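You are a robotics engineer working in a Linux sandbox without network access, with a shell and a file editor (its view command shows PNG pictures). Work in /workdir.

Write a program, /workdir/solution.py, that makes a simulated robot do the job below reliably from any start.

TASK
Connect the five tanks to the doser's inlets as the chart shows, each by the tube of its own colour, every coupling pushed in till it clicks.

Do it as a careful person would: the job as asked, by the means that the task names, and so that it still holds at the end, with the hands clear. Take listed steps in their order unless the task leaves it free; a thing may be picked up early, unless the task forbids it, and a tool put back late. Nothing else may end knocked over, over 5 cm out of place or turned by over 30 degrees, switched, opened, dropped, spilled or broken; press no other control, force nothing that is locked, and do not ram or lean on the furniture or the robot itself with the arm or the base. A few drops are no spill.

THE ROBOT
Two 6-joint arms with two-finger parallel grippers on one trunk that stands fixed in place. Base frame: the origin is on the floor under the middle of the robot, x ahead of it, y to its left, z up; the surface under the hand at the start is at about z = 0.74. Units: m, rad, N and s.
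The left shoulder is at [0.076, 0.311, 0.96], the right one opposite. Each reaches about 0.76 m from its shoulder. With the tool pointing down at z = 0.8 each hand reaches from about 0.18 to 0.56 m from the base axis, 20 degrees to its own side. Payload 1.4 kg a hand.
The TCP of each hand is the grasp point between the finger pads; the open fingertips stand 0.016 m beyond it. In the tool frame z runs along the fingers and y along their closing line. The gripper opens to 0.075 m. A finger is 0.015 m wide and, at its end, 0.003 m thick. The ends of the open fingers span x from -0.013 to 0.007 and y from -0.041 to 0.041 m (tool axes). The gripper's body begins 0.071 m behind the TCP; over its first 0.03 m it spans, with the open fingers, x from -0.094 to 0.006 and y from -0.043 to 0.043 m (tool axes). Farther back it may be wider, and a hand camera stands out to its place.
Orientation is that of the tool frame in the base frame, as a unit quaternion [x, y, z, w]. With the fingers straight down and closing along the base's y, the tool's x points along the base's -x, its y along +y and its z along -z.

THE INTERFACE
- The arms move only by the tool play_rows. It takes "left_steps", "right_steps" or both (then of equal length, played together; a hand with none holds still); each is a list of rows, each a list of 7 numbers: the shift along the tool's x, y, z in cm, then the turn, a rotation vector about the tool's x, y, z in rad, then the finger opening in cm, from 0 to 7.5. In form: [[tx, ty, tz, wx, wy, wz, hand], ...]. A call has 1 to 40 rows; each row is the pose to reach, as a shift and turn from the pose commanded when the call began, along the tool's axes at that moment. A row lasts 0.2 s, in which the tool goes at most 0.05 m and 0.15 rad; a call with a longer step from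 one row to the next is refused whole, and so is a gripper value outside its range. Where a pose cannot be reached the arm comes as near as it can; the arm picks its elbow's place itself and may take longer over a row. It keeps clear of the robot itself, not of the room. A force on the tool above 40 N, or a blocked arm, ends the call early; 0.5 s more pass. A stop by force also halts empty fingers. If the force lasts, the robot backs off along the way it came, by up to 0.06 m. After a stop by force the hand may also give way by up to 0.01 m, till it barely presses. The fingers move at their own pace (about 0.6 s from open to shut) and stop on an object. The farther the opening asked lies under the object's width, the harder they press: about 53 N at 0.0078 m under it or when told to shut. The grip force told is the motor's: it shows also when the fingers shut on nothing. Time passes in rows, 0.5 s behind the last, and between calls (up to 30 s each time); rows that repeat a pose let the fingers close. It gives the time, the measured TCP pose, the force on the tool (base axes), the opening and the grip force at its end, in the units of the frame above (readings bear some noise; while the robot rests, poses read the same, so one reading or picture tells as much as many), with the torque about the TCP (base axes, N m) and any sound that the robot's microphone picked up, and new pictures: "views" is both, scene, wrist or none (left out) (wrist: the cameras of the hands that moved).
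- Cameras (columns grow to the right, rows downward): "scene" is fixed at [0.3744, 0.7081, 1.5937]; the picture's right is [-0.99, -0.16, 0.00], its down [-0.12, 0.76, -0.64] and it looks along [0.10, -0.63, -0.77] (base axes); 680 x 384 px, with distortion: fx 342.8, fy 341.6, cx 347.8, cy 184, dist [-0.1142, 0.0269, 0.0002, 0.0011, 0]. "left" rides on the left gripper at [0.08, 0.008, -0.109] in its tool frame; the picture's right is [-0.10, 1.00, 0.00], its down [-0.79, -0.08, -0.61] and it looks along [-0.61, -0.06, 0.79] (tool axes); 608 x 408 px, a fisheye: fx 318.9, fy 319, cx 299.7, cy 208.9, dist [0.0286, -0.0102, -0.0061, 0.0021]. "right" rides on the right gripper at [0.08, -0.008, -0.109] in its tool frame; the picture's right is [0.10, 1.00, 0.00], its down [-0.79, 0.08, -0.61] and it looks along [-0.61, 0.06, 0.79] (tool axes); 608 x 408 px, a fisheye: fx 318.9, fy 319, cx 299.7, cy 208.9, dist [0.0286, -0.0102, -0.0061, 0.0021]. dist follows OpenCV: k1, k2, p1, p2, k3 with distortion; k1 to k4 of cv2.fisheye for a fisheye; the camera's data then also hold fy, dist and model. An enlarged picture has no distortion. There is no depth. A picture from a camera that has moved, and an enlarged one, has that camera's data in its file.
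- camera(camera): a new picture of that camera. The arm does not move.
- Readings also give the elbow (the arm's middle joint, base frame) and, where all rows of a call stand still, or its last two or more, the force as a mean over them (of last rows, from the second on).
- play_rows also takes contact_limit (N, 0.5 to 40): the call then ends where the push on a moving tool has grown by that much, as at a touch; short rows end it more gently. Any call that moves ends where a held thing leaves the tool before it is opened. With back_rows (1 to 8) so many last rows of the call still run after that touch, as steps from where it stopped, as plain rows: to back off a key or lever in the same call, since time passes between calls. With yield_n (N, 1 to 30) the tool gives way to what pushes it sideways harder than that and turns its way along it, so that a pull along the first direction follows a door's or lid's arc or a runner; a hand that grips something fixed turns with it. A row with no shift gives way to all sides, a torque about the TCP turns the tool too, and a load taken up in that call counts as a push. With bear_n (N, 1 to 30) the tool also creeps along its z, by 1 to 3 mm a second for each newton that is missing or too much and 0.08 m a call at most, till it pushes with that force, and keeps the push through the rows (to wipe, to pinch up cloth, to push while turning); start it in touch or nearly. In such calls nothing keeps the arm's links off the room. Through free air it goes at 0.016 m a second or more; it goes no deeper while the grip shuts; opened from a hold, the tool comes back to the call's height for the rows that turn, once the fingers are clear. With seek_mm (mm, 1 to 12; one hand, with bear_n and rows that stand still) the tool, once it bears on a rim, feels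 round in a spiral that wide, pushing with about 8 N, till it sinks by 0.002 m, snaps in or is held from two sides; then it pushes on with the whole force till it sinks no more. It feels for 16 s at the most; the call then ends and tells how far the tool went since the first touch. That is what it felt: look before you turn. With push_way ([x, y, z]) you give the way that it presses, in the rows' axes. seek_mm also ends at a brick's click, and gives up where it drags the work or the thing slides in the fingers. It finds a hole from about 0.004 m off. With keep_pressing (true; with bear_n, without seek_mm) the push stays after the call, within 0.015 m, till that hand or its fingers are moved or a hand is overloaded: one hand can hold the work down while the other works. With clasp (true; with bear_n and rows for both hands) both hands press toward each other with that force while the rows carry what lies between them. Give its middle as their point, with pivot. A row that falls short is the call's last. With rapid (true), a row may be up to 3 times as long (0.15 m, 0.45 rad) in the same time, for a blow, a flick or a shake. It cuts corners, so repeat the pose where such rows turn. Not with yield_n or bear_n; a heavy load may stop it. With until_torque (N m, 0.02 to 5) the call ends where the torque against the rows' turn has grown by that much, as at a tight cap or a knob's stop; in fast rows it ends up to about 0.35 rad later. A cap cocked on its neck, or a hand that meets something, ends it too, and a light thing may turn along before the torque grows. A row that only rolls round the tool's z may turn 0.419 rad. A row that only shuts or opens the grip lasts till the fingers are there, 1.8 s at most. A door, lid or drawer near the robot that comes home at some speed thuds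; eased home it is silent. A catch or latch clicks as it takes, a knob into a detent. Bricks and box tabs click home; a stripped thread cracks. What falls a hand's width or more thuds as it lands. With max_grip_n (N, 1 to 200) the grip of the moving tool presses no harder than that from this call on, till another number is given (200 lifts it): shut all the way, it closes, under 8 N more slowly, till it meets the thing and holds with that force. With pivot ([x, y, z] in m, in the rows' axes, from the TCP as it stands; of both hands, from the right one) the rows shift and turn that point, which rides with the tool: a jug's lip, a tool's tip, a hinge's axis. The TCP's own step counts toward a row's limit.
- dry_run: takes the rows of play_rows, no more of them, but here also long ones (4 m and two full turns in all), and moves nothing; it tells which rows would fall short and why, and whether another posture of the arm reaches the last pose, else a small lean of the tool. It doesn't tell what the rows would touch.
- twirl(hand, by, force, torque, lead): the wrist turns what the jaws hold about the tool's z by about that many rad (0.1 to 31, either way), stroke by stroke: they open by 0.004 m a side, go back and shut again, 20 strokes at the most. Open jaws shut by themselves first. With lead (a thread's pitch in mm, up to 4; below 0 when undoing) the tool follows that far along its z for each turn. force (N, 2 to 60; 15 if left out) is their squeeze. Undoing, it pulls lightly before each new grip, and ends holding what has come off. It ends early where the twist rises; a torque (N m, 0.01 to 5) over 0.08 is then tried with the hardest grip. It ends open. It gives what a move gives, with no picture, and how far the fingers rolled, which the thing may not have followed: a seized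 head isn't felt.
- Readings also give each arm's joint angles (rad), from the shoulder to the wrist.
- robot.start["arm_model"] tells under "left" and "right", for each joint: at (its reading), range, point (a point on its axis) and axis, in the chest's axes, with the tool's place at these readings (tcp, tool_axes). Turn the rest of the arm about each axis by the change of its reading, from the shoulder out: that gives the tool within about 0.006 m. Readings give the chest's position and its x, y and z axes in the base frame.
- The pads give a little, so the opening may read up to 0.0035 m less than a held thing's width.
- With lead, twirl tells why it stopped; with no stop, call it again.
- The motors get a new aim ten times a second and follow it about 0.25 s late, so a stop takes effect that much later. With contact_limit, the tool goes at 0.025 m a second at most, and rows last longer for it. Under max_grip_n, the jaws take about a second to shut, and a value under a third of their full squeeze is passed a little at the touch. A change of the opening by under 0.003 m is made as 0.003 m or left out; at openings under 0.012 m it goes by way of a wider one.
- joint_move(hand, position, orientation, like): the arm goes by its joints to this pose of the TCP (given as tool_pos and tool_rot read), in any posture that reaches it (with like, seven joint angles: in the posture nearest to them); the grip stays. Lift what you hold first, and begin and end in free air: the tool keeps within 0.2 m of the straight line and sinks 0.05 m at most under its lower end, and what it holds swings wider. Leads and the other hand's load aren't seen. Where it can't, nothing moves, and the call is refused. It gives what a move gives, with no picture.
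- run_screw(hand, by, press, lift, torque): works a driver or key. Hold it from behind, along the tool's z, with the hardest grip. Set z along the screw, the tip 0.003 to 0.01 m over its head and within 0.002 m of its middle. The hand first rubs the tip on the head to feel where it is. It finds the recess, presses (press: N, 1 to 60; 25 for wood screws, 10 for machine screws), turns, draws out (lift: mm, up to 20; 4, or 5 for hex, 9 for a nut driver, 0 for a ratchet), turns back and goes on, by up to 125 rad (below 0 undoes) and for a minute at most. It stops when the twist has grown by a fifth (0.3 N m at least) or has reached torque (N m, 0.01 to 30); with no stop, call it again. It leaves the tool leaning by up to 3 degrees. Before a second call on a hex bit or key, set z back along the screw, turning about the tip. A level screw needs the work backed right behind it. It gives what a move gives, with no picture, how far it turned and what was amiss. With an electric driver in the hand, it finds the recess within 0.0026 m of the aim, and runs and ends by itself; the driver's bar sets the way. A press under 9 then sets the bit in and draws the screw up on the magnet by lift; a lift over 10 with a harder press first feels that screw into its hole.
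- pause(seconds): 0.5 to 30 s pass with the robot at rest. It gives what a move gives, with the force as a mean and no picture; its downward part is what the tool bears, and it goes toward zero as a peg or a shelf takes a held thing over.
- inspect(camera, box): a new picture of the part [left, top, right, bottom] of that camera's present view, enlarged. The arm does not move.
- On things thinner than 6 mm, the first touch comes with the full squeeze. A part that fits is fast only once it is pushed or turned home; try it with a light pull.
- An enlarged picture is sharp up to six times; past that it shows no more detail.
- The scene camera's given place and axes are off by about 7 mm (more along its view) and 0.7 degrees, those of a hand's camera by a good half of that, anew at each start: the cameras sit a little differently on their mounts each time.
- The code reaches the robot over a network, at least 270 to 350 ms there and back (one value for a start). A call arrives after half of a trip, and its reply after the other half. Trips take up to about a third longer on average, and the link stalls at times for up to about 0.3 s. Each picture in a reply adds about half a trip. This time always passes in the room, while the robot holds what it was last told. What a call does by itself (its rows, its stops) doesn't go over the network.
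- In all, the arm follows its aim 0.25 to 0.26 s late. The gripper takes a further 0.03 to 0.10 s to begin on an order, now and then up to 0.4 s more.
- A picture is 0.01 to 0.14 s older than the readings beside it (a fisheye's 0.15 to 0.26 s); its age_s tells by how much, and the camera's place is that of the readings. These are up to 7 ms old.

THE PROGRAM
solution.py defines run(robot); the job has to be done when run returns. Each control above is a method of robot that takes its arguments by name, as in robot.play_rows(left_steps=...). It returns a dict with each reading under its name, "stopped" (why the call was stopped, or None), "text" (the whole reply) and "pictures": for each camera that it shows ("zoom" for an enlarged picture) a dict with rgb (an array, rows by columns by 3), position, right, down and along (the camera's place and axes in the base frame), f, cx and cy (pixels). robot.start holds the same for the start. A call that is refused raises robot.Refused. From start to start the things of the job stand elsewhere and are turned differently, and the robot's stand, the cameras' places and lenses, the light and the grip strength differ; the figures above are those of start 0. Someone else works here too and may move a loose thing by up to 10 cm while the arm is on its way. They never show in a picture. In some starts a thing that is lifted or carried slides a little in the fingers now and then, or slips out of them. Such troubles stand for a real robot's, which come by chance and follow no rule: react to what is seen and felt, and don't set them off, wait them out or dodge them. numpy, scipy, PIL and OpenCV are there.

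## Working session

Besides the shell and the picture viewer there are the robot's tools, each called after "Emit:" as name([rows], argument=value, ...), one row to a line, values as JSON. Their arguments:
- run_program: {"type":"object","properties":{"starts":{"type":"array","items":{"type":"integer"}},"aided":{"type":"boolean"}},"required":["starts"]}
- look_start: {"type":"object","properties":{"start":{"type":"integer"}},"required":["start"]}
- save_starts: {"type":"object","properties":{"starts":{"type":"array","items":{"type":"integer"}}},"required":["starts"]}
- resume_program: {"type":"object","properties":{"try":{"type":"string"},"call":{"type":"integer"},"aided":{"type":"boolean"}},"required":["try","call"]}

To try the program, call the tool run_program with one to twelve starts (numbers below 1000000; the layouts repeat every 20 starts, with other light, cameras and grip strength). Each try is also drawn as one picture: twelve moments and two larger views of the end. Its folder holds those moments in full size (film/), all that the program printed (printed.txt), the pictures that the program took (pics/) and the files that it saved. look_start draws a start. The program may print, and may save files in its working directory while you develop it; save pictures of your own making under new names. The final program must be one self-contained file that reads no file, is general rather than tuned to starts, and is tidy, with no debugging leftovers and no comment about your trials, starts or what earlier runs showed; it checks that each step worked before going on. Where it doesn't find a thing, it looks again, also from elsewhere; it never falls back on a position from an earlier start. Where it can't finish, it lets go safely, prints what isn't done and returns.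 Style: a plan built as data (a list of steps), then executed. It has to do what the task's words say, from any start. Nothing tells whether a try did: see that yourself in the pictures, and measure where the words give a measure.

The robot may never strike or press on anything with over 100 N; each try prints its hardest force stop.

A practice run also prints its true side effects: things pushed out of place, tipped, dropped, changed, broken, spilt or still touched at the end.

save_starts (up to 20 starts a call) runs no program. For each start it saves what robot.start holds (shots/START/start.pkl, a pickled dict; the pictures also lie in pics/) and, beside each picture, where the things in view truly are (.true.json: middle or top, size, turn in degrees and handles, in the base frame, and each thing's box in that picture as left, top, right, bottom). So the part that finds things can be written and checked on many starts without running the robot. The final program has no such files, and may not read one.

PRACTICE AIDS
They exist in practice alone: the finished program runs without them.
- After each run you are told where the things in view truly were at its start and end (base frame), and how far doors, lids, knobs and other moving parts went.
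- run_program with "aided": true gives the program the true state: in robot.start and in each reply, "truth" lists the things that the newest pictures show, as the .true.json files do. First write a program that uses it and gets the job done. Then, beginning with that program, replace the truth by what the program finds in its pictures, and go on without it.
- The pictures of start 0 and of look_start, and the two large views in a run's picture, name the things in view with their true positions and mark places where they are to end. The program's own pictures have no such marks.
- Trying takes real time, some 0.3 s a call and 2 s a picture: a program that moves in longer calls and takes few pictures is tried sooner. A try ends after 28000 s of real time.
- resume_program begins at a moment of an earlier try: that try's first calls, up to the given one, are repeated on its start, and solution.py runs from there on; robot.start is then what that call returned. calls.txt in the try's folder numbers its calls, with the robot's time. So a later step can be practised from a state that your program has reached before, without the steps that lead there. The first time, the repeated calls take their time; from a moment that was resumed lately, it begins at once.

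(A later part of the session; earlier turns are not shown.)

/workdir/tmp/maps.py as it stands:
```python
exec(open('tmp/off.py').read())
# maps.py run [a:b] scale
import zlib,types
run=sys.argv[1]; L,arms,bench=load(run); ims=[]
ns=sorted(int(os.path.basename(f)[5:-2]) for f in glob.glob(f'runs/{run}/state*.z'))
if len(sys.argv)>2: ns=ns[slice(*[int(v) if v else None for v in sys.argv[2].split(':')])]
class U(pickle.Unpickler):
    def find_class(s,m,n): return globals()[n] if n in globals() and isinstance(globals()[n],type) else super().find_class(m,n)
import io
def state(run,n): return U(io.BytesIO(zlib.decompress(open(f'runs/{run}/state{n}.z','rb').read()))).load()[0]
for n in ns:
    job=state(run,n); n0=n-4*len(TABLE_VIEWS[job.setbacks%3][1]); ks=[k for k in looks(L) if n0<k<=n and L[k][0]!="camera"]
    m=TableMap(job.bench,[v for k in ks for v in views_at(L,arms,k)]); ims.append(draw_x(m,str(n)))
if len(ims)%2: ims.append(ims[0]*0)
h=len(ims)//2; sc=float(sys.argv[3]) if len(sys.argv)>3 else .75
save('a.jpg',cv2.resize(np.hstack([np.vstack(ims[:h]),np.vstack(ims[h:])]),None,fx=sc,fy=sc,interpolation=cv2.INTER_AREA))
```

Emit:
run_program(starts=[158,178,140,130,133,134,135,136,137,181])

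```text
start 158: the program ran to its end; ended at 1313 s after 779 calls; force stops 0; side effects: none; picture: runs/041_start158/film.png
truly, at the start (base frame, m): green tube middle [0.393, 0.029, 0.744]; green coupling middle [0.377, 0.32, 0.747], turned 4.0 degrees; green coupling middle [0.429, -0.261, 0.747], turned 11.0 degrees; yellow tube middle [0.474, 0.096, 0.743]; yellow coupling middle [0.469, 0.388, 0.747], turned 1.0 degrees; yellow coupling middle [0.479, -0.198, 0.747], turned 1.0 degrees; blue tube middle [0.328, 0.065, 0.743]; blue coupling middle [0.325, 0.358, 0.747], turned 1.0 degrees; blue coupling middle [0.33, -0.228, 0.747], turned 0.0 degrees; red tube middle [0.413, 0.141, 0.748]; red coupling middle [0.313, 0.415, 0.747], turned 31.0 degrees; red coupling middle [0.492, -0.141, 0.747], turned 18.0 degrees; purple tube middle [0.39, 0.287, 0.743]; purple coupling middle [0.43, 0.577, 0.747], turned -7.0 degrees; purple coupling middle [0.353, -0.004, 0.747], turned -8.0 degrees; filter column middle [0.388, -0.679, 0.782], turned -180.0 degrees
truly, at the end (base frame, m): green tube middle [0.375, 0.228, 0.769]; green coupling middle [0.494, 0.419, 0.79], turned -89.0 degrees; green coupling middle [0.494, 0.035, 0.79], turned 91.0 degrees; yellow tube middle [0.358, 0.222, 0.761]; yellow coupling middle [0.494, 0.367, 0.79], turned -90.0 degrees; yellow coupling middle [0.494, 0.085, 0.79], turned 91.0 degrees; blue tube middle [0.375, 0.125, 0.762]; blue coupling middle [0.494, 0.315, 0.79], turned -89.0 degrees; blue coupling middle [0.494, -0.065, 0.79], turned 90.0 degrees; red tube middle [0.374, 0.077, 0.764]; red coupling middle [0.494, 0.263, 0.79], turned -90.0 degrees; red coupling middle [0.494, -0.115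, 0.79], turned 90.0 degrees; purple tube middle [0.352, 0.101, 0.761]; purple coupling middle [0.494, 0.211, 0.79], turned -90.0 degrees; purple coupling middle [0.494, -0.015, 0.79], turned 90.0 degrees; filter column middle [0.388, -0.679, 0.782], turned -180.0 degrees
5 779 Wr sp sp sr sg sr [228 take: the left hand missed its tube] sr b P P r P P p P P y P P g P P

start 178: the program ran to its end; ended at 1391 s after 877 calls; force stops 0; side effects: none; picture: runs/041_start178/film.png
truly, at the start (base frame, m): green tube middle [0.393, 0.029, 0.744]; green coupling middle [0.377, 0.32, 0.747], turned 4.0 degrees; green coupling middle [0.429, -0.261, 0.747], turned 11.0 degrees; yellow tube middle [0.474, 0.096, 0.743]; yellow coupling middle [0.469, 0.388, 0.747], turned 1.0 degrees; yellow coupling middle [0.479, -0.198, 0.747], turned 1.0 degrees; blue tube middle [0.328, 0.065, 0.743]; blue coupling middle [0.325, 0.358, 0.747], turned 1.0 degrees; blue coupling middle [0.33, -0.228, 0.747], turned 0.0 degrees; red tube middle [0.413, 0.141, 0.748]; red coupling middle [0.313, 0.415, 0.747], turned 31.0 degrees; red coupling middle [0.492, -0.141, 0.747], turned 18.0 degrees; purple tube middle [0.39, 0.287, 0.743]; purple coupling middle [0.43, 0.577, 0.747], turned -7.0 degrees; purple coupling middle [0.353, -0.004, 0.747], turned -8.0 degrees; filter column middle [0.388, -0.679, 0.782], turned -180.0 degrees
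truly, at the end (base frame, m): green tube middle [0.375, 0.228, 0.769]; green coupling middle [0.494, 0.419, 0.79], turned -89.0 degrees; green coupling middle [0.494, 0.035, 0.79], turned 90.0 degrees; yellow tube middle [0.357, 0.222, 0.762]; yellow coupling middle [0.494, 0.367, 0.79], turned -90.0 degrees; yellow coupling middle [0.494, 0.084, 0.79], turned 92.0 degrees; blue tube middle [0.374, 0.125, 0.764]; blue coupling middle [0.494, 0.315, 0.79], turned -90.0 degrees; blue coupling middle [0.494, -0.065, 0.79], turned 90.0 degrees; red tube middle [0.374, 0.078, 0.763]; red coupling middle [0.494, 0.263, 0.79], turned -90.0 degrees; red coupling middle [0.494, -0.115, 0.79], turned 89.0 degrees; purple tube middle [0.352, 0.102, 0.761]; purple coupling middle [0.494, 0.211, 0.79], turned -90.0 degrees; purple coupling middle [0.494, -0.015, 0.79], turned 91.0 degrees; filter column middle [0.388, -0.679, 0.782], turned -180.0 degrees
5 877 Wr [66 take: the right hand missed its tube] sr sp sp sg sr r P P b P P p P P y P P sg g P P H H

start 140: the program ran to its end; ended at 1239 s after 820 calls; force stops 0; side effects: blue feed a on the floor; blue feed b on the floor; picture: runs/041_start140/film.png
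truly, at the start (base frame, m): green tube middle [0.478, -0.095, 0.743]; green coupling middle [0.483, 0.198, 0.747], turned -1.0 degrees; green coupling middle [0.471, -0.388, 0.747], turned -1.0 degrees; yellow tube middle [0.446, 0.011, 0.744]; yellow coupling middle [0.467, 0.302, 0.747], turned -2.0 degrees; yellow coupling middle [0.407, -0.279, 0.747], turned -6.0 degrees; blue tube middle [0.382, -0.088, 0.743]; blue coupling middle [0.33, 0.195, 0.747], turned 24.0 degrees; blue coupling middle [0.388, -0.38, 0.747], turned 3.0 degrees; red tube middle [0.438, -0.001, 0.743]; red coupling middle [0.409, 0.287, 0.747], turned -1.0 degrees; red coupling middle [0.454, -0.287, 0.747], turned -10.0 degrees; purple tube middle [0.382, 0.16, 0.744]; purple coupling middle [0.421, 0.45, 0.747], turned -7.0 degrees; purple coupling middle [0.348, -0.13, 0.747], turned -4.0 degrees
truly, at the end (base frame, m): green tube middle [0.378, 0.125, 0.768]; green coupling middle [0.494, 0.319, 0.79], turned 91.0 degrees; green coupling middle [0.494, -0.065, 0.79], turned -90.0 degrees; yellow tube middle [0.357, 0.124, 0.764]; yellow coupling middle [0.494, 0.267, 0.79], turned -90.0 degrees; yellow coupling middle [0.494, -0.015, 0.79], turned 91.0 degrees; blue tube middle [0.285, -0.27, 0.003]; blue coupling middle [0.237, -0.497, 0.008], turned 142.0 degrees; red tube middle [0.372, -0.023, 0.77]; red coupling middle [0.494, 0.163, 0.79], turned -90.0 degrees; red coupling middle [0.494, -0.215, 0.79], turned 91.0 degrees; purple tube middle [0.352, 0.001, 0.759]; purple coupling middle [0.494, 0.111, 0.79], turned -90.0 degrees; purple coupling middle [0.494, -0.115, 0.79], turned 90.0 degrees
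4 820 sg p P P sr sy sg sg g P P y P P r P P [574 choose: no loose tube is seen] [587 choose: no loose tube is seen] [615 choose: no loose tube is seen] [624 choose: no loose tube is seen] [637 choose: no loose tube is seen] [665 choose: no loose tube is seen] [674 choose: no loose tube is seen] [687 choose: no loose tube is seen] [715 choose: no loose tube is seen] [724 choose: no loose tube is seen] [737 choose: no loose tube is seen] [765 choose: no loose tube is seen] [774 choose: no loose tube is seen] [787 choose: no loose tube is seen] [815 choose: no loose tube is seen]

start 130: the program ran to its end; ended at 1047 s after 642 calls; force stops 1, the hardest at 40 N; side effects: none; picture: runs/041_start130/film.png
truly, at the start (base frame, m): green tube middle [0.349, 0.027, 0.743]; green coupling middle [0.343, 0.32, 0.747], turned 1.0 degrees; green coupling middle [0.356, -0.266, 0.747], turned 1.0 degrees; yellow tube middle [0.423, 0.031, 0.743]; yellow coupling middle [0.423, 0.324, 0.747], turned 0.0 degrees; yellow coupling middle [0.424, -0.262, 0.747], turned 0.0 degrees; blue tube middle [0.288, 0.096, 0.743]; blue coupling middle [0.274, 0.389, 0.747], turned 3.0 degrees; blue coupling middle [0.302, -0.197, 0.747], turned 3.0 degrees; red tube middle [0.39, 0.125, 0.743]; red coupling middle [0.364, 0.417, 0.747], turned 5.0 degrees; red coupling middle [0.414, -0.167, 0.747], turned 4.0 degrees; purple tube middle [0.313, 0.226, 0.743]; purple coupling middle [0.317, 0.519, 0.747], turned -1.0 degrees; purple coupling middle [0.311, -0.067, 0.747], turned -1.0 degrees; filter column middle [0.338, -0.679, 0.782], turned -180.0 degrees
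truly, at the end (base frame, m): green tube middle [0.325, 0.228, 0.768]; green coupling middle [0.444, 0.419, 0.79], turned -90.0 degrees; green coupling middle [0.444, 0.035, 0.79], turned 91.0 degrees; yellow tube middle [0.308, 0.224, 0.761]; yellow coupling middle [0.444, 0.367, 0.79], turned -90.0 degrees; yellow coupling middle [0.444, 0.085, 0.79], turned 91.0 degrees; blue tube middle [0.326, 0.126, 0.761]; blue coupling middle [0.444, 0.315, 0.79], turned -90.0 degrees; blue coupling middle [0.444, -0.065, 0.79], turned 90.0 degrees; red tube middle [0.323, 0.077, 0.767]; red coupling middle [0.444, 0.263, 0.79], turned -90.0 degrees; red coupling middle [0.444, -0.115, 0.79], turned 90.0 degrees; purple tube middle [0.302, 0.098, 0.759]; purple coupling middle [0.444, 0.211, 0.79], turned -90.0 degrees; purple coupling middle [0.444, -0.015, 0.79], turned 91.0 degrees; filter column middle [0.338, -0.679, 0.782], turned -180.0 degrees
5 642 sy sg b P P p P P sr r P P sg y P P g P P

start 133: the program ran to its end; ended at 1081 s after 666 calls; force stops 0; side effects: none; picture: runs/041_start133/film.png
truly, at the start (base frame, m): green tube middle [0.398, -0.051, 0.745]; green coupling middle [0.416, 0.241, 0.748], turned 3.0 degrees; green coupling middle [0.369, -0.342, 0.747], turned -2.0 degrees; yellow tube middle [0.481, -0.065, 0.743]; yellow coupling middle [0.465, 0.228, 0.747], turned 3.0 degrees; yellow coupling middle [0.497, -0.358, 0.747], turned 3.0 degrees; blue tube middle [0.323, -0.003, 0.743]; blue coupling middle [0.331, 0.29, 0.747], turned -2.0 degrees; blue coupling middle [0.314, -0.296, 0.747], turned -2.0 degrees; red tube middle [0.423, 0.086, 0.743]; red coupling middle [0.436, 0.379, 0.747], turned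 -2.0 degrees; red coupling middle [0.41, -0.206, 0.747], turned -2.0 degrees; purple tube middle [0.375, 0.125, 0.743]; purple coupling middle [0.395, 0.417, 0.747], turned -2.0 degrees; purple coupling middle [0.368, -0.167, 0.747], turned 1.0 degrees
truly, at the end (base frame, m): green tube middle [0.376, 0.127, 0.766]; green coupling middle [0.494, 0.319, 0.79], turned -90.0 degrees; green coupling middle [0.494, -0.065, 0.79], turned 90.0 degrees; yellow tube middle [0.358, 0.123, 0.759]; yellow coupling middle [0.494, 0.267, 0.79], turned -90.0 degrees; yellow coupling middle [0.494, -0.015, 0.79], turned 90.0 degrees; blue tube middle [0.374, 0.027, 0.763]; blue coupling middle [0.494, 0.215, 0.79], turned -90.0 degrees; blue coupling middle [0.494, -0.165, 0.79], turned 90.0 degrees; red tube middle [0.372, -0.023, 0.769]; red coupling middle [0.494, 0.163, 0.79], turned -90.0 degrees; red coupling middle [0.494, -0.215, 0.79], turned 90.0 degrees; purple tube middle [0.351, 0.0, 0.761]; purple coupling middle [0.494, 0.111, 0.79], turned -90.0 degrees; purple coupling middle [0.494, -0.115, 0.79], turned 90.0 degrees
5 666 sy sy sg y P P b P P [306 take: the green coupling is not seen where it was] sp g P P p P P r P P

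start 134: the program ran to its end; ended at 1523 s after 918 calls; force stops 0; side effects: none; picture: runs/041_start134/film.png
truly, at the start (base frame, m): green tube middle [0.429, -0.082, 0.744]; green coupling middle [0.487, 0.205, 0.748], turned -15.0 degrees; green coupling middle [0.381, -0.371, 0.748], turned -9.0 degrees; yellow tube middle [0.479, 0.057, 0.743]; yellow coupling middle [0.473, 0.35, 0.747], turned 3.0 degrees; yellow coupling middle [0.482, -0.236, 0.747], turned 1.0 degrees; blue tube middle [0.379, -0.001, 0.744]; blue coupling middle [0.406, 0.289, 0.747], turned -1.0 degrees; blue coupling middle [0.358, -0.292, 0.747], turned 6.0 degrees; red tube middle [0.397, 0.06, 0.743]; red coupling middle [0.392, 0.353, 0.747], turned 0.0 degrees; red coupling middle [0.415, -0.233, 0.748], turned 4.0 degrees; purple tube middle [0.46, 0.142, 0.743]; purple coupling middle [0.458, 0.435, 0.747], turned 0.0 degrees; purple coupling middle [0.464, -0.151, 0.747], turned 1.0 degrees; filter column middle [0.388, -0.779, 0.782], turned -180.0 degrees
truly, at the end (base frame, m): green tube middle [0.376, 0.13, 0.766]; green coupling middle [0.494, 0.319, 0.79], turned -89.0 degrees; green coupling middle [0.494, -0.065, 0.79], turned 90.0 degrees; yellow tube middle [0.357, 0.123, 0.761]; yellow coupling middle [0.494, 0.267, 0.79], turned -90.0 degrees; yellow coupling middle [0.494, -0.015, 0.79], turned 90.0 degrees; blue tube middle [0.375, 0.025, 0.773]; blue coupling middle [0.494, 0.215, 0.79], turned 90.0 degrees; blue coupling middle [0.494, -0.165, 0.79], turned -90.0 degrees; red tube middle [0.373, -0.023, 0.769]; red coupling middle [0.494, 0.163, 0.79], turned -90.0 degrees; red coupling middle [0.494, -0.215, 0.79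], turned 90.0 degrees; purple tube middle [0.353, 0.002, 0.759]; purple coupling middle [0.494, 0.111, 0.79], turned -90.0 degrees; purple coupling middle [0.494, -0.115, 0.79], turned 90.0 degrees
5 918 Wl Wr sg Wl sr sg Wl sg sr sp sg sy sb sp p P P y P P g P P b P P r P P

start 135: the program ran to its end; ended at 1232 s after 815 calls; force stops 0; side effects: blue feed b on the floor; picture: runs/041_start135/film.png
truly, at the start (base frame, m): green tube middle [0.416, 0.171, 0.745]; green coupling middle [0.389, 0.462, 0.747], turned 9.0 degrees; green coupling middle [0.403, -0.12, 0.748], turned -7.0 degrees; yellow tube middle [0.402, 0.063, 0.747]; yellow coupling middle [0.423, 0.353, 0.747], turned 1.0 degrees; yellow coupling middle [0.337, -0.22, 0.747], turned -17.0 degrees; blue tube middle [0.319, 0.147, 0.743]; blue coupling middle [0.323, 0.44, 0.747], turned -1.0 degrees; blue coupling middle [0.314, -0.146, 0.747], turned -1.0 degrees; red tube middle [0.441, 0.232, 0.743]; red coupling middle [0.458, 0.524, 0.747], turned -4.0 degrees; red coupling middle [0.421, -0.06, 0.747], turned -3.0 degrees; purple tube middle [0.362, 0.254, 0.743]; purple coupling middle [0.359, 0.547, 0.747], turned 1.0 degrees; purple coupling middle [0.361, -0.04, 0.747], turned -2.0 degrees; filter column middle [0.388, -0.629, 0.782], turned -180.0 degrees
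truly, at the end (base frame, m): green tube middle [0.376, 0.277, 0.764]; green coupling middle [0.494, 0.469, 0.79], turned -90.0 degrees; green coupling middle [0.494, 0.085, 0.79], turned 90.0 degrees; yellow tube middle [0.358, 0.273, 0.759]; yellow coupling middle [0.494, 0.417, 0.79], turned -90.0 degrees; yellow coupling middle [0.494, 0.135, 0.79], turned 91.0 degrees; blue tube middle [0.378, 0.244, 0.013]; blue coupling middle [0.179, 0.066, 0.056], turned -99.0 degrees; red tube middle [0.373, 0.126, 0.767]; red coupling middle [0.494, 0.313, 0.79], turned -90.0 degrees; red coupling middle [0.494, -0.065, 0.79], turned 91.0 degrees; purple tube middle [0.352, 0.148, 0.76]; purple coupling middle [0.494, 0.261, 0.79], turned -90.0 degrees; purple coupling middle [0.494, 0.035, 0.79], turned 91.0 degrees; filter column middle [0.388, -0.629, 0.782], turned -180.0 degrees; filter column middle [0.388, -0.683, 0.782], turned -180.0 degrees
4 815 sy sy sr sg sg y P P g P P p P P r P P [568 take: the right hand missed its tube] [582 choose: no loose tube is seen] [610 choose: no loose tube is seen] [619 choose: no loose tube is seen] [632 choose: no loose tube is seen] [660 choose: no loose tube is seen] [669 choose: no loose tube is seen] [682 choose: no loose tube is seen] [710 choose: no loose tube is seen] [719 choose: no loose tube is seen] [732 choose: no loose tube is seen] [760 choose: no loose tube is seen] [769 choose: no loose tube is seen] [782 choose: no loose tube is seen] [810 choose: no loose tube is seen]

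start 136: the program ran to its end; ended at 990 s after 585 calls; force stops 2, the hardest at 40 N; side effects: none; picture: runs/041_start136/film.png
truly, at the start (base frame, m): green tube middle [0.393, 0.114, 0.743]; green coupling middle [0.379, 0.406, 0.747], turned 3.0 degrees; green coupling middle [0.407, -0.179, 0.747], turned 3.0 degrees; yellow tube middle [0.488, 0.041, 0.743]; yellow coupling middle [0.482, 0.333, 0.747], turned 6.0 degrees; yellow coupling middle [0.48, -0.252, 0.747], turned -1.0 degrees; blue tube middle [0.343, 0.071, 0.743]; blue coupling middle [0.324, 0.364, 0.747], turned 4.0 degrees; blue coupling middle [0.361, -0.221, 0.747], turned 4.0 degrees; red tube middle [0.443, 0.26, 0.743]; red coupling middle [0.463, 0.553, 0.747], turned -2.0 degrees; red coupling middle [0.417, -0.032, 0.747], turned -3.0 degrees; purple tube middle [0.365, 0.262, 0.743]; purple coupling middle [0.363, 0.555, 0.747], turned 0.0 degrees; purple coupling middle [0.368, -0.031, 0.747], turned 0.0 degrees; filter column middle [0.388, -0.679, 0.782], turned -180.0 degrees
truly, at the end (base frame, m): green tube middle [0.377, 0.228, 0.761]; green coupling middle [0.494, 0.419, 0.79], turned -90.0 degrees; green coupling middle [0.494, 0.035, 0.79], turned 90.0 degrees; yellow tube middle [0.358, 0.225, 0.761]; yellow coupling middle [0.494, 0.367, 0.79], turned -90.0 degrees; yellow coupling middle [0.494, 0.085, 0.79], turned 91.0 degrees; blue tube middle [0.372, 0.126, 0.769]; blue coupling middle [0.494, 0.315, 0.79], turned -90.0 degrees; blue coupling middle [0.494, -0.065, 0.79], turned 91.0 degrees; red tube middle [0.375, 0.075, 0.764]; red coupling middle [0.494, 0.263, 0.79], turned -90.0 degrees; red coupling middle [0.494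, -0.115, 0.79], turned 90.0 degrees; purple tube middle [0.352, 0.098, 0.761]; purple coupling middle [0.494, 0.211, 0.79], turned -90.0 degrees; purple coupling middle [0.494, -0.015, 0.79], turned 91.0 degrees; filter column middle [0.388, -0.679, 0.782], turned -180.0 degrees
5 585 sy sb sp g P P y P P r P P p P P b P P

start 137: the program ran to its end; ended at 883 s after 538 calls; force stops 0; side effects: none; picture: runs/041_start137/film.png
truly, at the start (base frame, m): green tube middle [0.344, -0.029, 0.743]; green coupling middle [0.324, 0.263, 0.747], turned 1.0 degrees; green coupling middle [0.358, -0.321, 0.747], turned 4.0 degrees; yellow tube middle [0.41, 0.035, 0.743]; yellow coupling middle [0.4, 0.328, 0.747], turned 3.0 degrees; yellow coupling middle [0.422, -0.258, 0.747], turned 2.0 degrees; blue tube middle [0.277, 0.06, 0.743]; blue coupling middle [0.265, 0.353, 0.747], turned 2.0 degrees; blue coupling middle [0.288, -0.232, 0.747], turned 2.0 degrees; red tube middle [0.382, 0.078, 0.744]; red coupling middle [0.355, 0.369, 0.747], turned 4.0 degrees; red coupling middle [0.377, -0.213, 0.747], turned -5.0 degrees; purple tube middle [0.368, 0.205, 0.744]; purple coupling middle [0.409, 0.495, 0.747], turned -4.0 degrees; purple coupling middle [0.304, -0.081, 0.748], turned -15.0 degrees; filter column middle [0.338, -0.729, 0.782], turned -180.0 degrees
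truly, at the end (base frame, m): green tube middle [0.324, 0.176, 0.768]; green coupling middle [0.444, 0.369, 0.79], turned -89.0 degrees; green coupling middle [0.444, -0.015, 0.79], turned 91.0 degrees; yellow tube middle [0.308, 0.172, 0.76]; yellow coupling middle [0.444, 0.317, 0.79], turned -90.0 degrees; yellow coupling middle [0.444, 0.035, 0.79], turned 90.0 degrees; blue tube middle [0.324, 0.075, 0.767]; blue coupling middle [0.444, 0.265, 0.79], turned -90.0 degrees; blue coupling middle [0.444, -0.115, 0.79], turned 90.0 degrees; red tube middle [0.324, 0.026, 0.765]; red coupling middle [0.444, 0.213, 0.79], turned -90.0 degrees; red coupling middle [0.444, -0.165, 0.79], turned 90.0 degrees; purple tube middle [0.303, 0.05, 0.759]; purple coupling middle [0.444, 0.161, 0.79], turned -90.0 degrees; purple coupling middle [0.444, -0.065, 0.79], turned 90.0 degrees; filter column middle [0.338, -0.729, 0.782], turned -180.0 degrees
5 538 sr sg p P P r P P y P P b P P g P P

start 181: the program ran to its end; ended at 1684 s after 1073 calls; force stops 1, the hardest at 40 N; side effects: none; picture: runs/041_start181/film.png
truly, at the start (base frame, m): green tube middle [0.412, 0.091, 0.75]; green coupling middle [0.446, 0.379, 0.747], turned -174.0 degrees; green coupling middle [0.337, -0.192, 0.747], turned 162.0 degrees; yellow tube middle [0.387, 0.153, 0.744]; yellow coupling middle [0.38, 0.441, 0.752], turned -11.0 degrees; yellow coupling middle [0.406, -0.138, 0.747], turned 0.0 degrees; blue tube middle [0.275, 0.147, 0.743]; blue coupling middle [0.276, 0.441, 0.747], turned 0.0 degrees; blue coupling middle [0.274, -0.146, 0.747], turned 0.0 degrees; red tube middle [0.409, 0.236, 0.744]; red coupling middle [0.431, 0.528,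 0.748], turned -10.0 degrees; red coupling middle [0.418, -0.057, 0.747], turned 5.0 degrees; purple tube middle [0.388, 0.318, 0.744]; purple coupling middle [0.373, 0.61, 0.748], turned 1.0 degrees; purple coupling middle [0.436, 0.032, 0.748], turned 20.0 degrees; filter column middle [0.338, -0.629, 0.782], turned -180.0 degrees
truly, at the end (base frame, m): green tube middle [0.328, 0.275, 0.765]; green coupling middle [0.444, 0.469, 0.79], turned 91.0 degrees; green coupling middle [0.444, 0.085, 0.79], turned -90.0 degrees; yellow tube middle [0.308, 0.272, 0.762]; yellow coupling middle [0.444, 0.417, 0.79], turned -90.0 degrees; yellow coupling middle [0.444, 0.135, 0.79], turned 91.0 degrees; blue tube middle [0.322, 0.175, 0.77]; blue coupling middle [0.444, 0.365, 0.79], turned -90.0 degrees; blue coupling middle [0.444, -0.015, 0.79], turned 90.0 degrees; red tube middle [0.41, 0.349, 0.743]; red coupling middle [0.377, 0.639, 0.747], turned 14.0 degrees; red coupling middle [0.426, 0.056, 0.748], turned 4.0 degrees; purple tube middle [0.302, 0.147, 0.761]; purple coupling middle [0.444, 0.261, 0.79], turned -90.0 degrees; purple coupling middle [0.444, 0.035, 0.79], turned 91.0 degrees; filter column middle [0.338, -0.629, 0.782], turned -180.0 degrees
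4 1073 Wl Wl sy sp sg g P P [291 take: the right hand missed its tube] Wr sy sy sy y P P sr sp p P P b P P [840 choose: no tube can be taken] [868 choose: no tube can be taken] [877 choose: no tube can be taken] [890 choose: no tube can be taken] [918 choose: no tube can be taken] [927 choose: no tube can be taken] [940 choose: no tube can be taken] [968 choose: no tube can be taken] [977 choose: no tube can be taken] [990 choose: no tube can be taken] [1018 choose: no tube can be taken] [1027 choose: no tube can be taken] [1040 choose: no tube can be taken] [1068 choose: no tube can be taken]
```

```bash
cd /workdir; grep -E "plan_|END|sweeping" runs/041_start140/dev.txt | cut -c1-180 | head -15; python tmp/maps.py 041_start140 0:10 0.52
```

```text
[25] plan_shift 15.1  [] ['green [491 194] yaw 85 reach 0 F t0 l18 o25 c2.3'] [447.4 273.5] -104
[56] plan_shift 5.9 []
[56] plan_connection ['purple [430 449] yaw 85 reach 0  t0 l-0 o33 c0.0', 'purple [ 355 -128] yaw -96 reach 0 F t0 l-0 o32 c0.4'] yr gy pb
[160] plan_shift 8.4  [] ['red [417 285] yaw 87 reach 0  t0 l-10 o25 c0.5'] [407.3 330. ] 92
[192] plan_shift 4.6  [] ['yellow [478 298] yaw 87 reach 0  t0 l-18 o27 c0.9'] [466.2 388.2] 90
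[226] plan_shift 12.6  [('green', 14)] ['green [446 195] yaw 96 reach 9  t0 l-10 o12 c13.9'] [415.3 184.9] 98
[259] plan_shift 7.8  [('green', 6)] ['green [422 168] yaw 98 reach 11 F t0 l10 o12 c5.7'] [412.  166.9] -82
[291] plan_shift 0.7 []
[291] plan_connection ['green [384 264] yaw 109 reach 0  t0 l-0 o22 c2.4', 'green [ 476 -306] yaw -91 reach 0  t0 l0 o33 c0.0'] gr yr gy
[395] plan_shift 0.0 []
[395] plan_connection ['yellow [462 384] yaw 90 reach 0  t0 l-0 o33 c0.0', 'yellow [ 427 -192] yaw -83 reach 0  t0 l0 o31 c0.0'] yr
[496] plan_shift 0.0 []
[496] plan_connection ['red [404 327] yaw 86 reach 0  t47 l0 o33 c-1.0', 'red [ 464 -249] yaw -86 reach 0  t0 l10 o32 c0.5'] 
[574] END no loose tube is seen
[587] END no loose tube is seen
```

View /workdir/tmp/a.jpg

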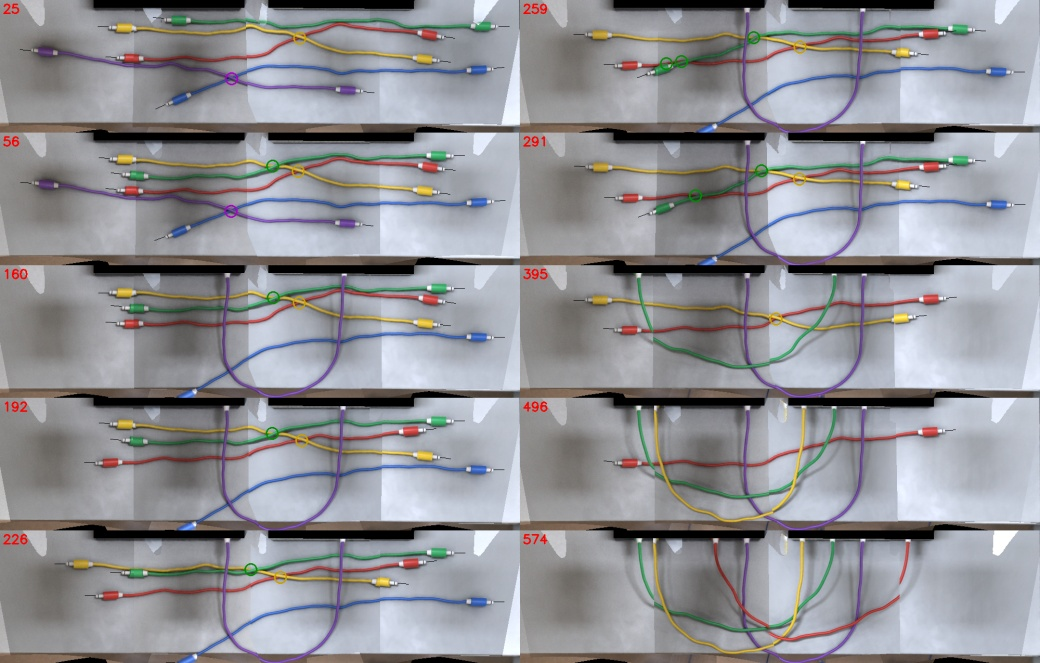

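```bash
cd /workdir; wc -l src/*.py; cat src/a_base.py
```

```text
  313 src/a_base.py
  164 src/b_calib.py
  137 src/c_rig.py
  122 src/d_bench.py
   52 src/d_chart.py
  121 src/e_map.py
  176 src/f_sight.py
  148 src/g_grasp.py
   82 src/g_order.py
  393 src/h_job.py
   14 src/i_run.py
 1722 total
"""Connects five tanks to a doser's inlets as the chart shows.

The arms are soft and their readings are off by degrees, so each one is first
calibrated on the two rows of sockets, and every grasp and every push is then
aimed with the hand's own camera. A tube is always carried by both of its ends,
because a free end springs over the edge of the table.
"""
import itertools
from collections import Counter
from contextlib import suppress
from dataclasses import dataclass, replace

import cv2
import numpy as np
from scipy.ndimage import gaussian_filter1d, map_coordinates
from scipy.optimize import least_squares, linear_sum_assignment
from scipy.sparse import coo_matrix
from scipy.sparse.csgraph import dijkstra
from scipy.spatial.transform import Rotation
from scipy.stats import siegelslopes

# The equipment (m).
TABLE = 0.74
SOCKET_HEIGHT = 0.05
PITCH = {"rack": 0.052, "doser": 0.050}
SLEEVE_RADIUS, SLEEVE_HALF, BEVEL, STEM, CONE = 0.0075, 0.014, 0.0008, 0.014, 0.008
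# The stem, the cone and the tube as balls on a sleeve's axis: place and radius.
BEYOND_SLEEVE = [(0.015, 0.0035), (0.018, 0.0035), (0.022, 0.0035), (0.026, 0.0035), (-0.015, 0.005),
                 (-0.018, 0.0048), (-0.022, 0.0042), (-0.026, 0.004), (-0.031, 0.004)]
TUBE_RADIUS, TUBE_LENGTH = 0.0025, 0.585
# Boxes round the rack and the doser: from and to what depth behind the face, half width, top.
BODIES = {"rack": [(0.0, 0.09, 0.14, 0.82), (0.012, 0.09, 0.128, 0.91), (0.035, 0.062, 0.12, 0.925)],
          "doser": [(0.0, 0.16, 0.135, 0.862), (0.02, 0.16, 0.12, 0.877)]}
# The robot keeps its hands from its own trunk: at these heights, by its own reckoning, they stay ahead of these x.
TRUNK = (0.87, 0.90, 1.0, 1.05), (0.174, 0.16, 0.14, 0.12)
# By how much the fit of a sleeve's outline is started turned (rad) and shifted along the sleeve.
GUESSES = (0, 0), (0, -0.006), (-0.25, 0), (0.25, 0), (0, 0.006), (-0.5, 0), (0.5, 0)
# Colour: hue, its tolerance (degrees) and the least saturation.
COLOURS = {"red": (3, 16, 0.42), "yellow": (50, 17, 0.42), "green": (135, 38, 0.30),
           "blue": (216, 24, 0.30), "purple": (283, 34, 0.26)}

# The arms, joint by joint from the shoulder out.
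JOINTS = [0, 1, 3, 4, 5, 6]
STIFFNESS = np.array([80.0, 80.0, 80.0, 10.0, 10.0, 10.0])
FRICTION = np.array([0.005, 0.015, 0.014, 0.014, 0.010, 0.006])
# Within these limits an arm neither folds onto its own shoulder nor stretches out straight.
ROOM = np.array([[-2.0, 2.0], [-0.6, 2.0], [0.4, 2.72], [-2.0, 2.0], [0.0, 3.1], [-2.1, 2.1]])
ELBOW_UP = np.array([0.0, 0.5, 1.8, 0.7, 1.57, 0.0])
# Spread of an arm's errors: joints, base shift and tilt, camera shift and turn.
ERROR_SPREAD = np.array([0.04] * 6 + [0.008, 0.004, 0.004] + [0.005] * 2 + [0.005] * 3 + [0.007] * 3)
FINGER_END = np.array([0.003, 0.0015, 0.0145])
# The tilt at which the gripper clears the tanks while it plugs, and a sleeve's place in the tool frame then.
PLUG_TILT = np.radians(47)
HELD = np.array([-0.001, 0.0, 0.014])
FINGERTIP = 0.016
SHUT_TIPS = np.array([[x, y, FINGERTIP] for x in (-0.0095, 0.0045) for y in (-0.003, 0.003)])
HOVER = 0.05
# A stem first touches the face this far under its hole, where the camera sees over the sleeve.
DIP = 0.012
# Where it then tries the hole, to the left and up, and the forces (N) of such a touch.
SEARCH = 0.001 * np.array([(0, 0)] * 3 + [(0, 2.5), (0, -2.5), (2.5, 0), (-2.5, 0), (0, 5), (0, -5)])
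TOUCH = 2, 4, 6, 7, 7, 7
# The pushes that click it home: each one's force, how deep the stem must be in for it, and by how many degrees the
# hand rocks for it, since a stem that is not level jams half way.
THRUSTS = (24, 0.0015, 0), (31, 0.004, 0), (31, 0.004, 5), (31, 0.004, -3), (31, 0.004, 9), (34, 0.004, 2)
# A push aims this much downward, against the hand's riding up.
SLANT = 0.1
TILTS = PLUG_TILT - 3 * np.pi / 180, PLUG_TILT + 14 * np.pi / 180
# The way a tube is lifted: how far before the face, z, the share of its length between the hands, the ends' yaw.
LIFT = (0.11, 0.80, 0.95, 90), (0.21, 0.81, 0.88, 65), (0.24, 0.97, 0.86, 60)
# A sleeve that lies nearer than this to a panel is swept away from it.
FOOT = 0.022
# The ways to hold the hand for that: its turn about the fingers and their first and last slope (degrees).
SWEEPS = (90, 33, 21), (75, 41, 26), (55, 49, 34), (0, 51, 36)
# How far from a sleeve's middle its end of the tube can be gripped.
REACHES = 0.0, *np.arange(0.035, 0.25, 0.01)
# Ends are put down no farther right than this y, and no farther left than this from the middle of the bench.
SIDE_LIMITS = -0.50, 0.44
# Where an end is put down for a new grip, the next entry for each try: how far before the face, and the share of the
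# tube's length between the hands.
RESTS = (0.12, 0.92), (0.12, 0.85), (0.09, 0.85), (0.15, 0.85), (0.11, 0.78)
ROW_OF = {"left": "rack", "right": "doser"}

# Where the hands look for the sockets from: x, y between them, z and tilt (degrees).
SEARCH_VIEWS = [(0.32, 0.10, 0.94, 45), (0.33, 0.20, 0.92, 47), (0.33, 0.0, 0.92, 47), (0.35, 0.10, 0.90, 52),
                (0.32, -0.10, 0.94, 45), (0.32, 0.30, 0.94, 45)]
# For each hand: how far before the face, y from the middle of its own row, z, yaw and tilt (degrees).
CALIBRATION_VIEWS = [((0.11, 0.0, 0.87, 0, 50), (0.11, 0.0, 0.87, 0, 50)),
                     ((0.15, 0.20, 0.92, -25, 47), (0.13, 0.22, 0.91, 15, 47)),
                     ((0.14, 0.04, 0.98, 0, 20), (0.14, 0.02, 0.98, 0, 20)),
                     ((0.13, -0.24, 0.91, -15, 47), (0.15, -0.20, 0.92, 25, 47)),
                     ((0.18, -0.12, 0.95, -5, 32), (0.18, -0.10, 0.95, 10, 32))]

# Where the right hand looks at the chart from: how far before the face, y from the middle of the bench, and z.
CHART_VIEWS = [(0.07, -0.13, 1.02), (0.07, -0.17, 1.04), (0.07, -0.08, 1.0), (0.05, -0.24, 1.06), (0.08, -0.13, 0.96)]

# Where both hands look at the table from, the next entry after each setback: how far before the face, and shifts in y.
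TABLE_VIEWS = [(0.14, (0.11, -0.11)), (0.17, (0.17, 0.0, -0.17)), (0.11, (0.14, 0.03, -0.14))]

PLAN = [("find_sockets",), ("read_chart",), ("map_table",), ("choose",), ("check_couplings",), ("park",)]
SETBACKS = 14

X, Y, Z = np.eye(3)
DEG = np.pi / 180
DOWN = np.diag([-1.0, 1.0, -1.0])
# In the tool frame, the way that a sleeve held for plugging points.
AHEAD = np.array([-np.sin(PLUG_TILT), 0.0, np.cos(PLUG_TILT)])


class Trouble(Exception):
    """A step did not work."""


# ---------------------------------------------------------------- geometry

def unit(v):
    return v / (np.linalg.norm(v, axis=-1, keepdims=True) + 1e-12)


def rot(vector):
    return cv2.Rodrigues(np.asarray(vector, float))[0]


def rotvec(matrix):
    return Rotation.from_matrix(matrix).as_rotvec()


def heading(yaw):
    return np.array([np.cos(yaw), np.sin(yaw), 0.0])


def pose_of(point, yaw=0.0, tilt=0.0, lean=0.0):
    """A pose is a place and three angles: the fingers point down, tip forward
    by the tilt and sideways by the lean, and forward is the yaw's heading."""
    return np.array([*point, yaw, tilt, lean], float)


def axes_of(pose):
    return rot(Z * pose[3]) @ rot(X * pose[5]) @ rot(-Y * pose[4]) @ DOWN


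def angles_of(axes):
    yaw, lean, back = Rotation.from_matrix(axes @ DOWN).as_euler("ZXY")
    return yaw, -back, lean


def placing(local, point, yaw, tilt=0.0, lean=0.0):
    """The pose that brings a point of the tool frame to a point of the room."""
    pose = pose_of(point, yaw, tilt, lean)
    pose[:3] -= axes_of(pose) @ local
    return pose


class Arm:
    """Kinematics, calibration and state of one arm."""

    def __init__(self, name, start):
        model, chest = start["arm_model"][name], np.array(start["chest position"])
        self.name = name
        self.side = 1 if name == "left" else -1
        self.axis = unit(np.array(model["axis"])[JOINTS])
        self.point = np.array(model["point"])[JOINTS] + chest
        self.at = np.array(model["at"])[JOINTS]
        self.range = np.array(model["range"])[JOINTS]
        self.tcp = np.array(model["tcp"]) + chest
        self.tool = Rotation.from_matrix(np.array(model["tool_axes"]).T).as_matrix()
        self.error = np.zeros(len(ERROR_SPREAD))
        self.read(start)
        self.command, self.sure = self.q.copy(), False
        self.opening = self.width
        self.held = None
        self.balance = np.ones(3, np.float32)
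        self.hidden = None
        picture = start["pictures"][name]
        place, axes = self.chain(self.q)[:2]
        camera = np.array([picture["right"], picture["down"], picture["along"]]).T
        self.mount = axes.T @ (picture["position"] - place), Rotation.from_matrix(axes.T @ camera).as_matrix()
        self.lens = picture

    def read(self, reply):
        self.q = np.array(reply[self.name + "_joint angles"])[JOINTS]
        self.width = reply[self.name + "_width"]
        self.force = np.array(reply[self.name + "_contact_force"])

    @property
    def holds(self):
        return self.held is not None and -0.0038 < self.width - 2 * self.held.radius < 0.001

    def chain(self, q):
        """The tool's place and axes and the joints' axes and points, as the robot reckons them."""
        turn, shift, axes, points = np.eye(3), np.zeros(3), [], []
        for axis, point, angle in zip(self.axis, self.point, q - self.at):
            axes.append(turn @ axis)
            points.append(turn @ point + shift)
            step = rot(axis * angle)
            shift = shift + turn @ (point - step @ point)
            turn = turn @ step
        return turn @ self.tcp + shift, turn @ self.tool, np.array(axes), np.array(points)

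    def frame(self, q):
        """The same as they truly are."""
        place, tool, axes, points = self.chain(q + self.error[:6])
        tilt, foot = rot([*self.error[9:11], 0.0]), self.point[0]
        origin = foot + self.error[6:9]
        return tilt @ (place - foot) + origin, tilt @ tool, axes @ tilt.T, (points - foot) @ tilt.T + origin

    def pose(self, q=None):
        place, tool = self.frame(self.q if q is None else q)[:2]
        return pose_of(place, *angles_of(tool))

    def locate(self, local):
        place, tool = self.frame(self.q)[:2]
        return place + tool @ local

    def jacobian(self, q, point):
        axes, points = self.frame(q)[2:]
        return np.c_[np.cross(axes, point - points), axes].T

    def solve(self, pose, seed=None):
        """The joint readings at a pose, or None if it is out of reach."""
        goal = axes_of(pose)
        if seed is None:
            bearing = np.arctan2(*(pose[:3] - self.point[0])[1::-1])
            seed = ELBOW_UP + self.side * np.array([-bearing, 0, 0, 0, 0, pose[3] - bearing])
        q = np.array(seed)
        for _ in range(30):
            place, tool, axes, points = self.frame(q)
            miss = np.r_[pose[:3] - place, rotvec(goal @ tool.T)]
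            if np.abs(miss).max() < 1e-5:
                return q
            slope = np.c_[np.cross(axes, place - points), axes].T
            q = q + np.clip(np.linalg.solve(slope.T @ slope + 1e-6 * np.eye(6), slope.T @ miss), -0.4, 0.4)
        return None

    def reaches(self, pose, margin=0.04):
        q = self.solve(pose)
        return q is not None and all(np.all((q > limits[:, 0] + margin) & (q < limits[:, 1] - margin))
                                     for limits in (self.range, ROOM))

    def nearest(self, pose):
        """The pose, drawn in toward the shoulder till it is within reach."""
        easy = np.r_[max(pose[0], 0.34), self.side * 0.3, 0.9, pose[3:]]
        return next((step for step in np.linspace(pose, easy, 25) if self.reaches(step)), easy)


class View:
    """A picture of a hand's camera, placed by the arm's calibration."""

    def __init__(self, arm, picture):
        self.arm, self.q, self.width = arm, arm.q.copy(), arm.width
        self.raw = picture["rgb"]
        self.focal = np.array([picture["f"], picture.get("fy", picture["f"])])
        self.centre = np.array([picture["cx"], picture["cy"]])
        self.fisheye = np.array(picture["dist"]) if picture.get("model") == "fisheye" else None
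        self.whole = self if self.fisheye is not None else View(arm, arm.lens)
        self.place()

    def place(self):
        self.tcp, self.tool = self.arm.frame(self.q)[:2]
        self.eye = self.tcp + self.tool @ (self.arm.mount[0] + self.arm.error[11:14])
        self.axes = self.tool @ rot(self.arm.error[14:17]) @ self.arm.mount[1]

    @property
    def rgb(self):
        return self.raw * self.arm.balance

    def bend(self, angle):
        return 1 + np.polyval([*self.fisheye[::-1], 0], angle ** 2)

    def project(self, points):
        local = (points - self.eye) @ self.axes
        if self.fisheye is None:
            return local[..., :2] / local[..., 2:] * self.focal + self.centre
        off = np.hypot(local[..., 0], local[..., 1]) + 1e-12
        angle = np.minimum(np.arctan2(off, local[..., 2]), 1.4)
        return local[..., :2] * (angle * self.bend(angle) / off)[..., None] * self.focal + self.centre

    def rays(self, pixels):
        flat = (np.asarray(pixels, float) - self.centre) / self.focal
        if self.fisheye is None:
            return unit(np.concatenate([flat, np.ones_like(flat[..., :1])], -1)) @ self.axes.T
        angle = off = np.linalg.norm(flat, axis=-1, keepdims=True) + 1e-12
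        for _ in range(8):
            angle = off / self.bend(angle)
        return np.concatenate([flat * np.sin(angle) / off, np.cos(angle)], -1) @ self.axes.T

    def sample(self, points, image=None, outside=0):
        """The picture's values at a grid of points of the room."""
        pixels = self.project(points).astype(np.float32)
        return cv2.remap(self.rgb if image is None else image, pixels[..., 0], pixels[..., 1],
                         cv2.INTER_LINEAR, borderValue=outside)

    def sees(self, points):
        """Which of a grid of points lie in the picture, and not behind the open fingers."""
        inside = self.sample(points, np.ones(self.raw.shape[:2], np.float32)) > 0.99
        return inside & (self.whole.sample(points, self.arm.hidden, 1) < 0.5)


def grid(origin, down, across, rows, columns):
    return origin + np.multiply.outer(rows, down)[:, None] + np.multiply.outer(columns, across)[None]


def colour_labels(rgb, strength=1.0):
    """For each pixel the number of its tube colour, or -1. With less strength, paler colours count too."""
    hue, saturation, value = cv2.split(cv2.cvtColor(rgb.astype(np.float32) / 255, cv2.COLOR_RGB2HSV))
    labels = np.full(hue.shape, -1)
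    for number, (middle, tolerance, least) in enumerate(COLOURS.values()):
        labels[(np.abs((hue - middle + 180) % 360 - 180) < tolerance) & (saturation > strength * least) & (value > 0.16)] = number
    return labels


def disc(diameter):
    return cv2.getStructuringElement(cv2.MORPH_ELLIPSE, (diameter, diameter))
```

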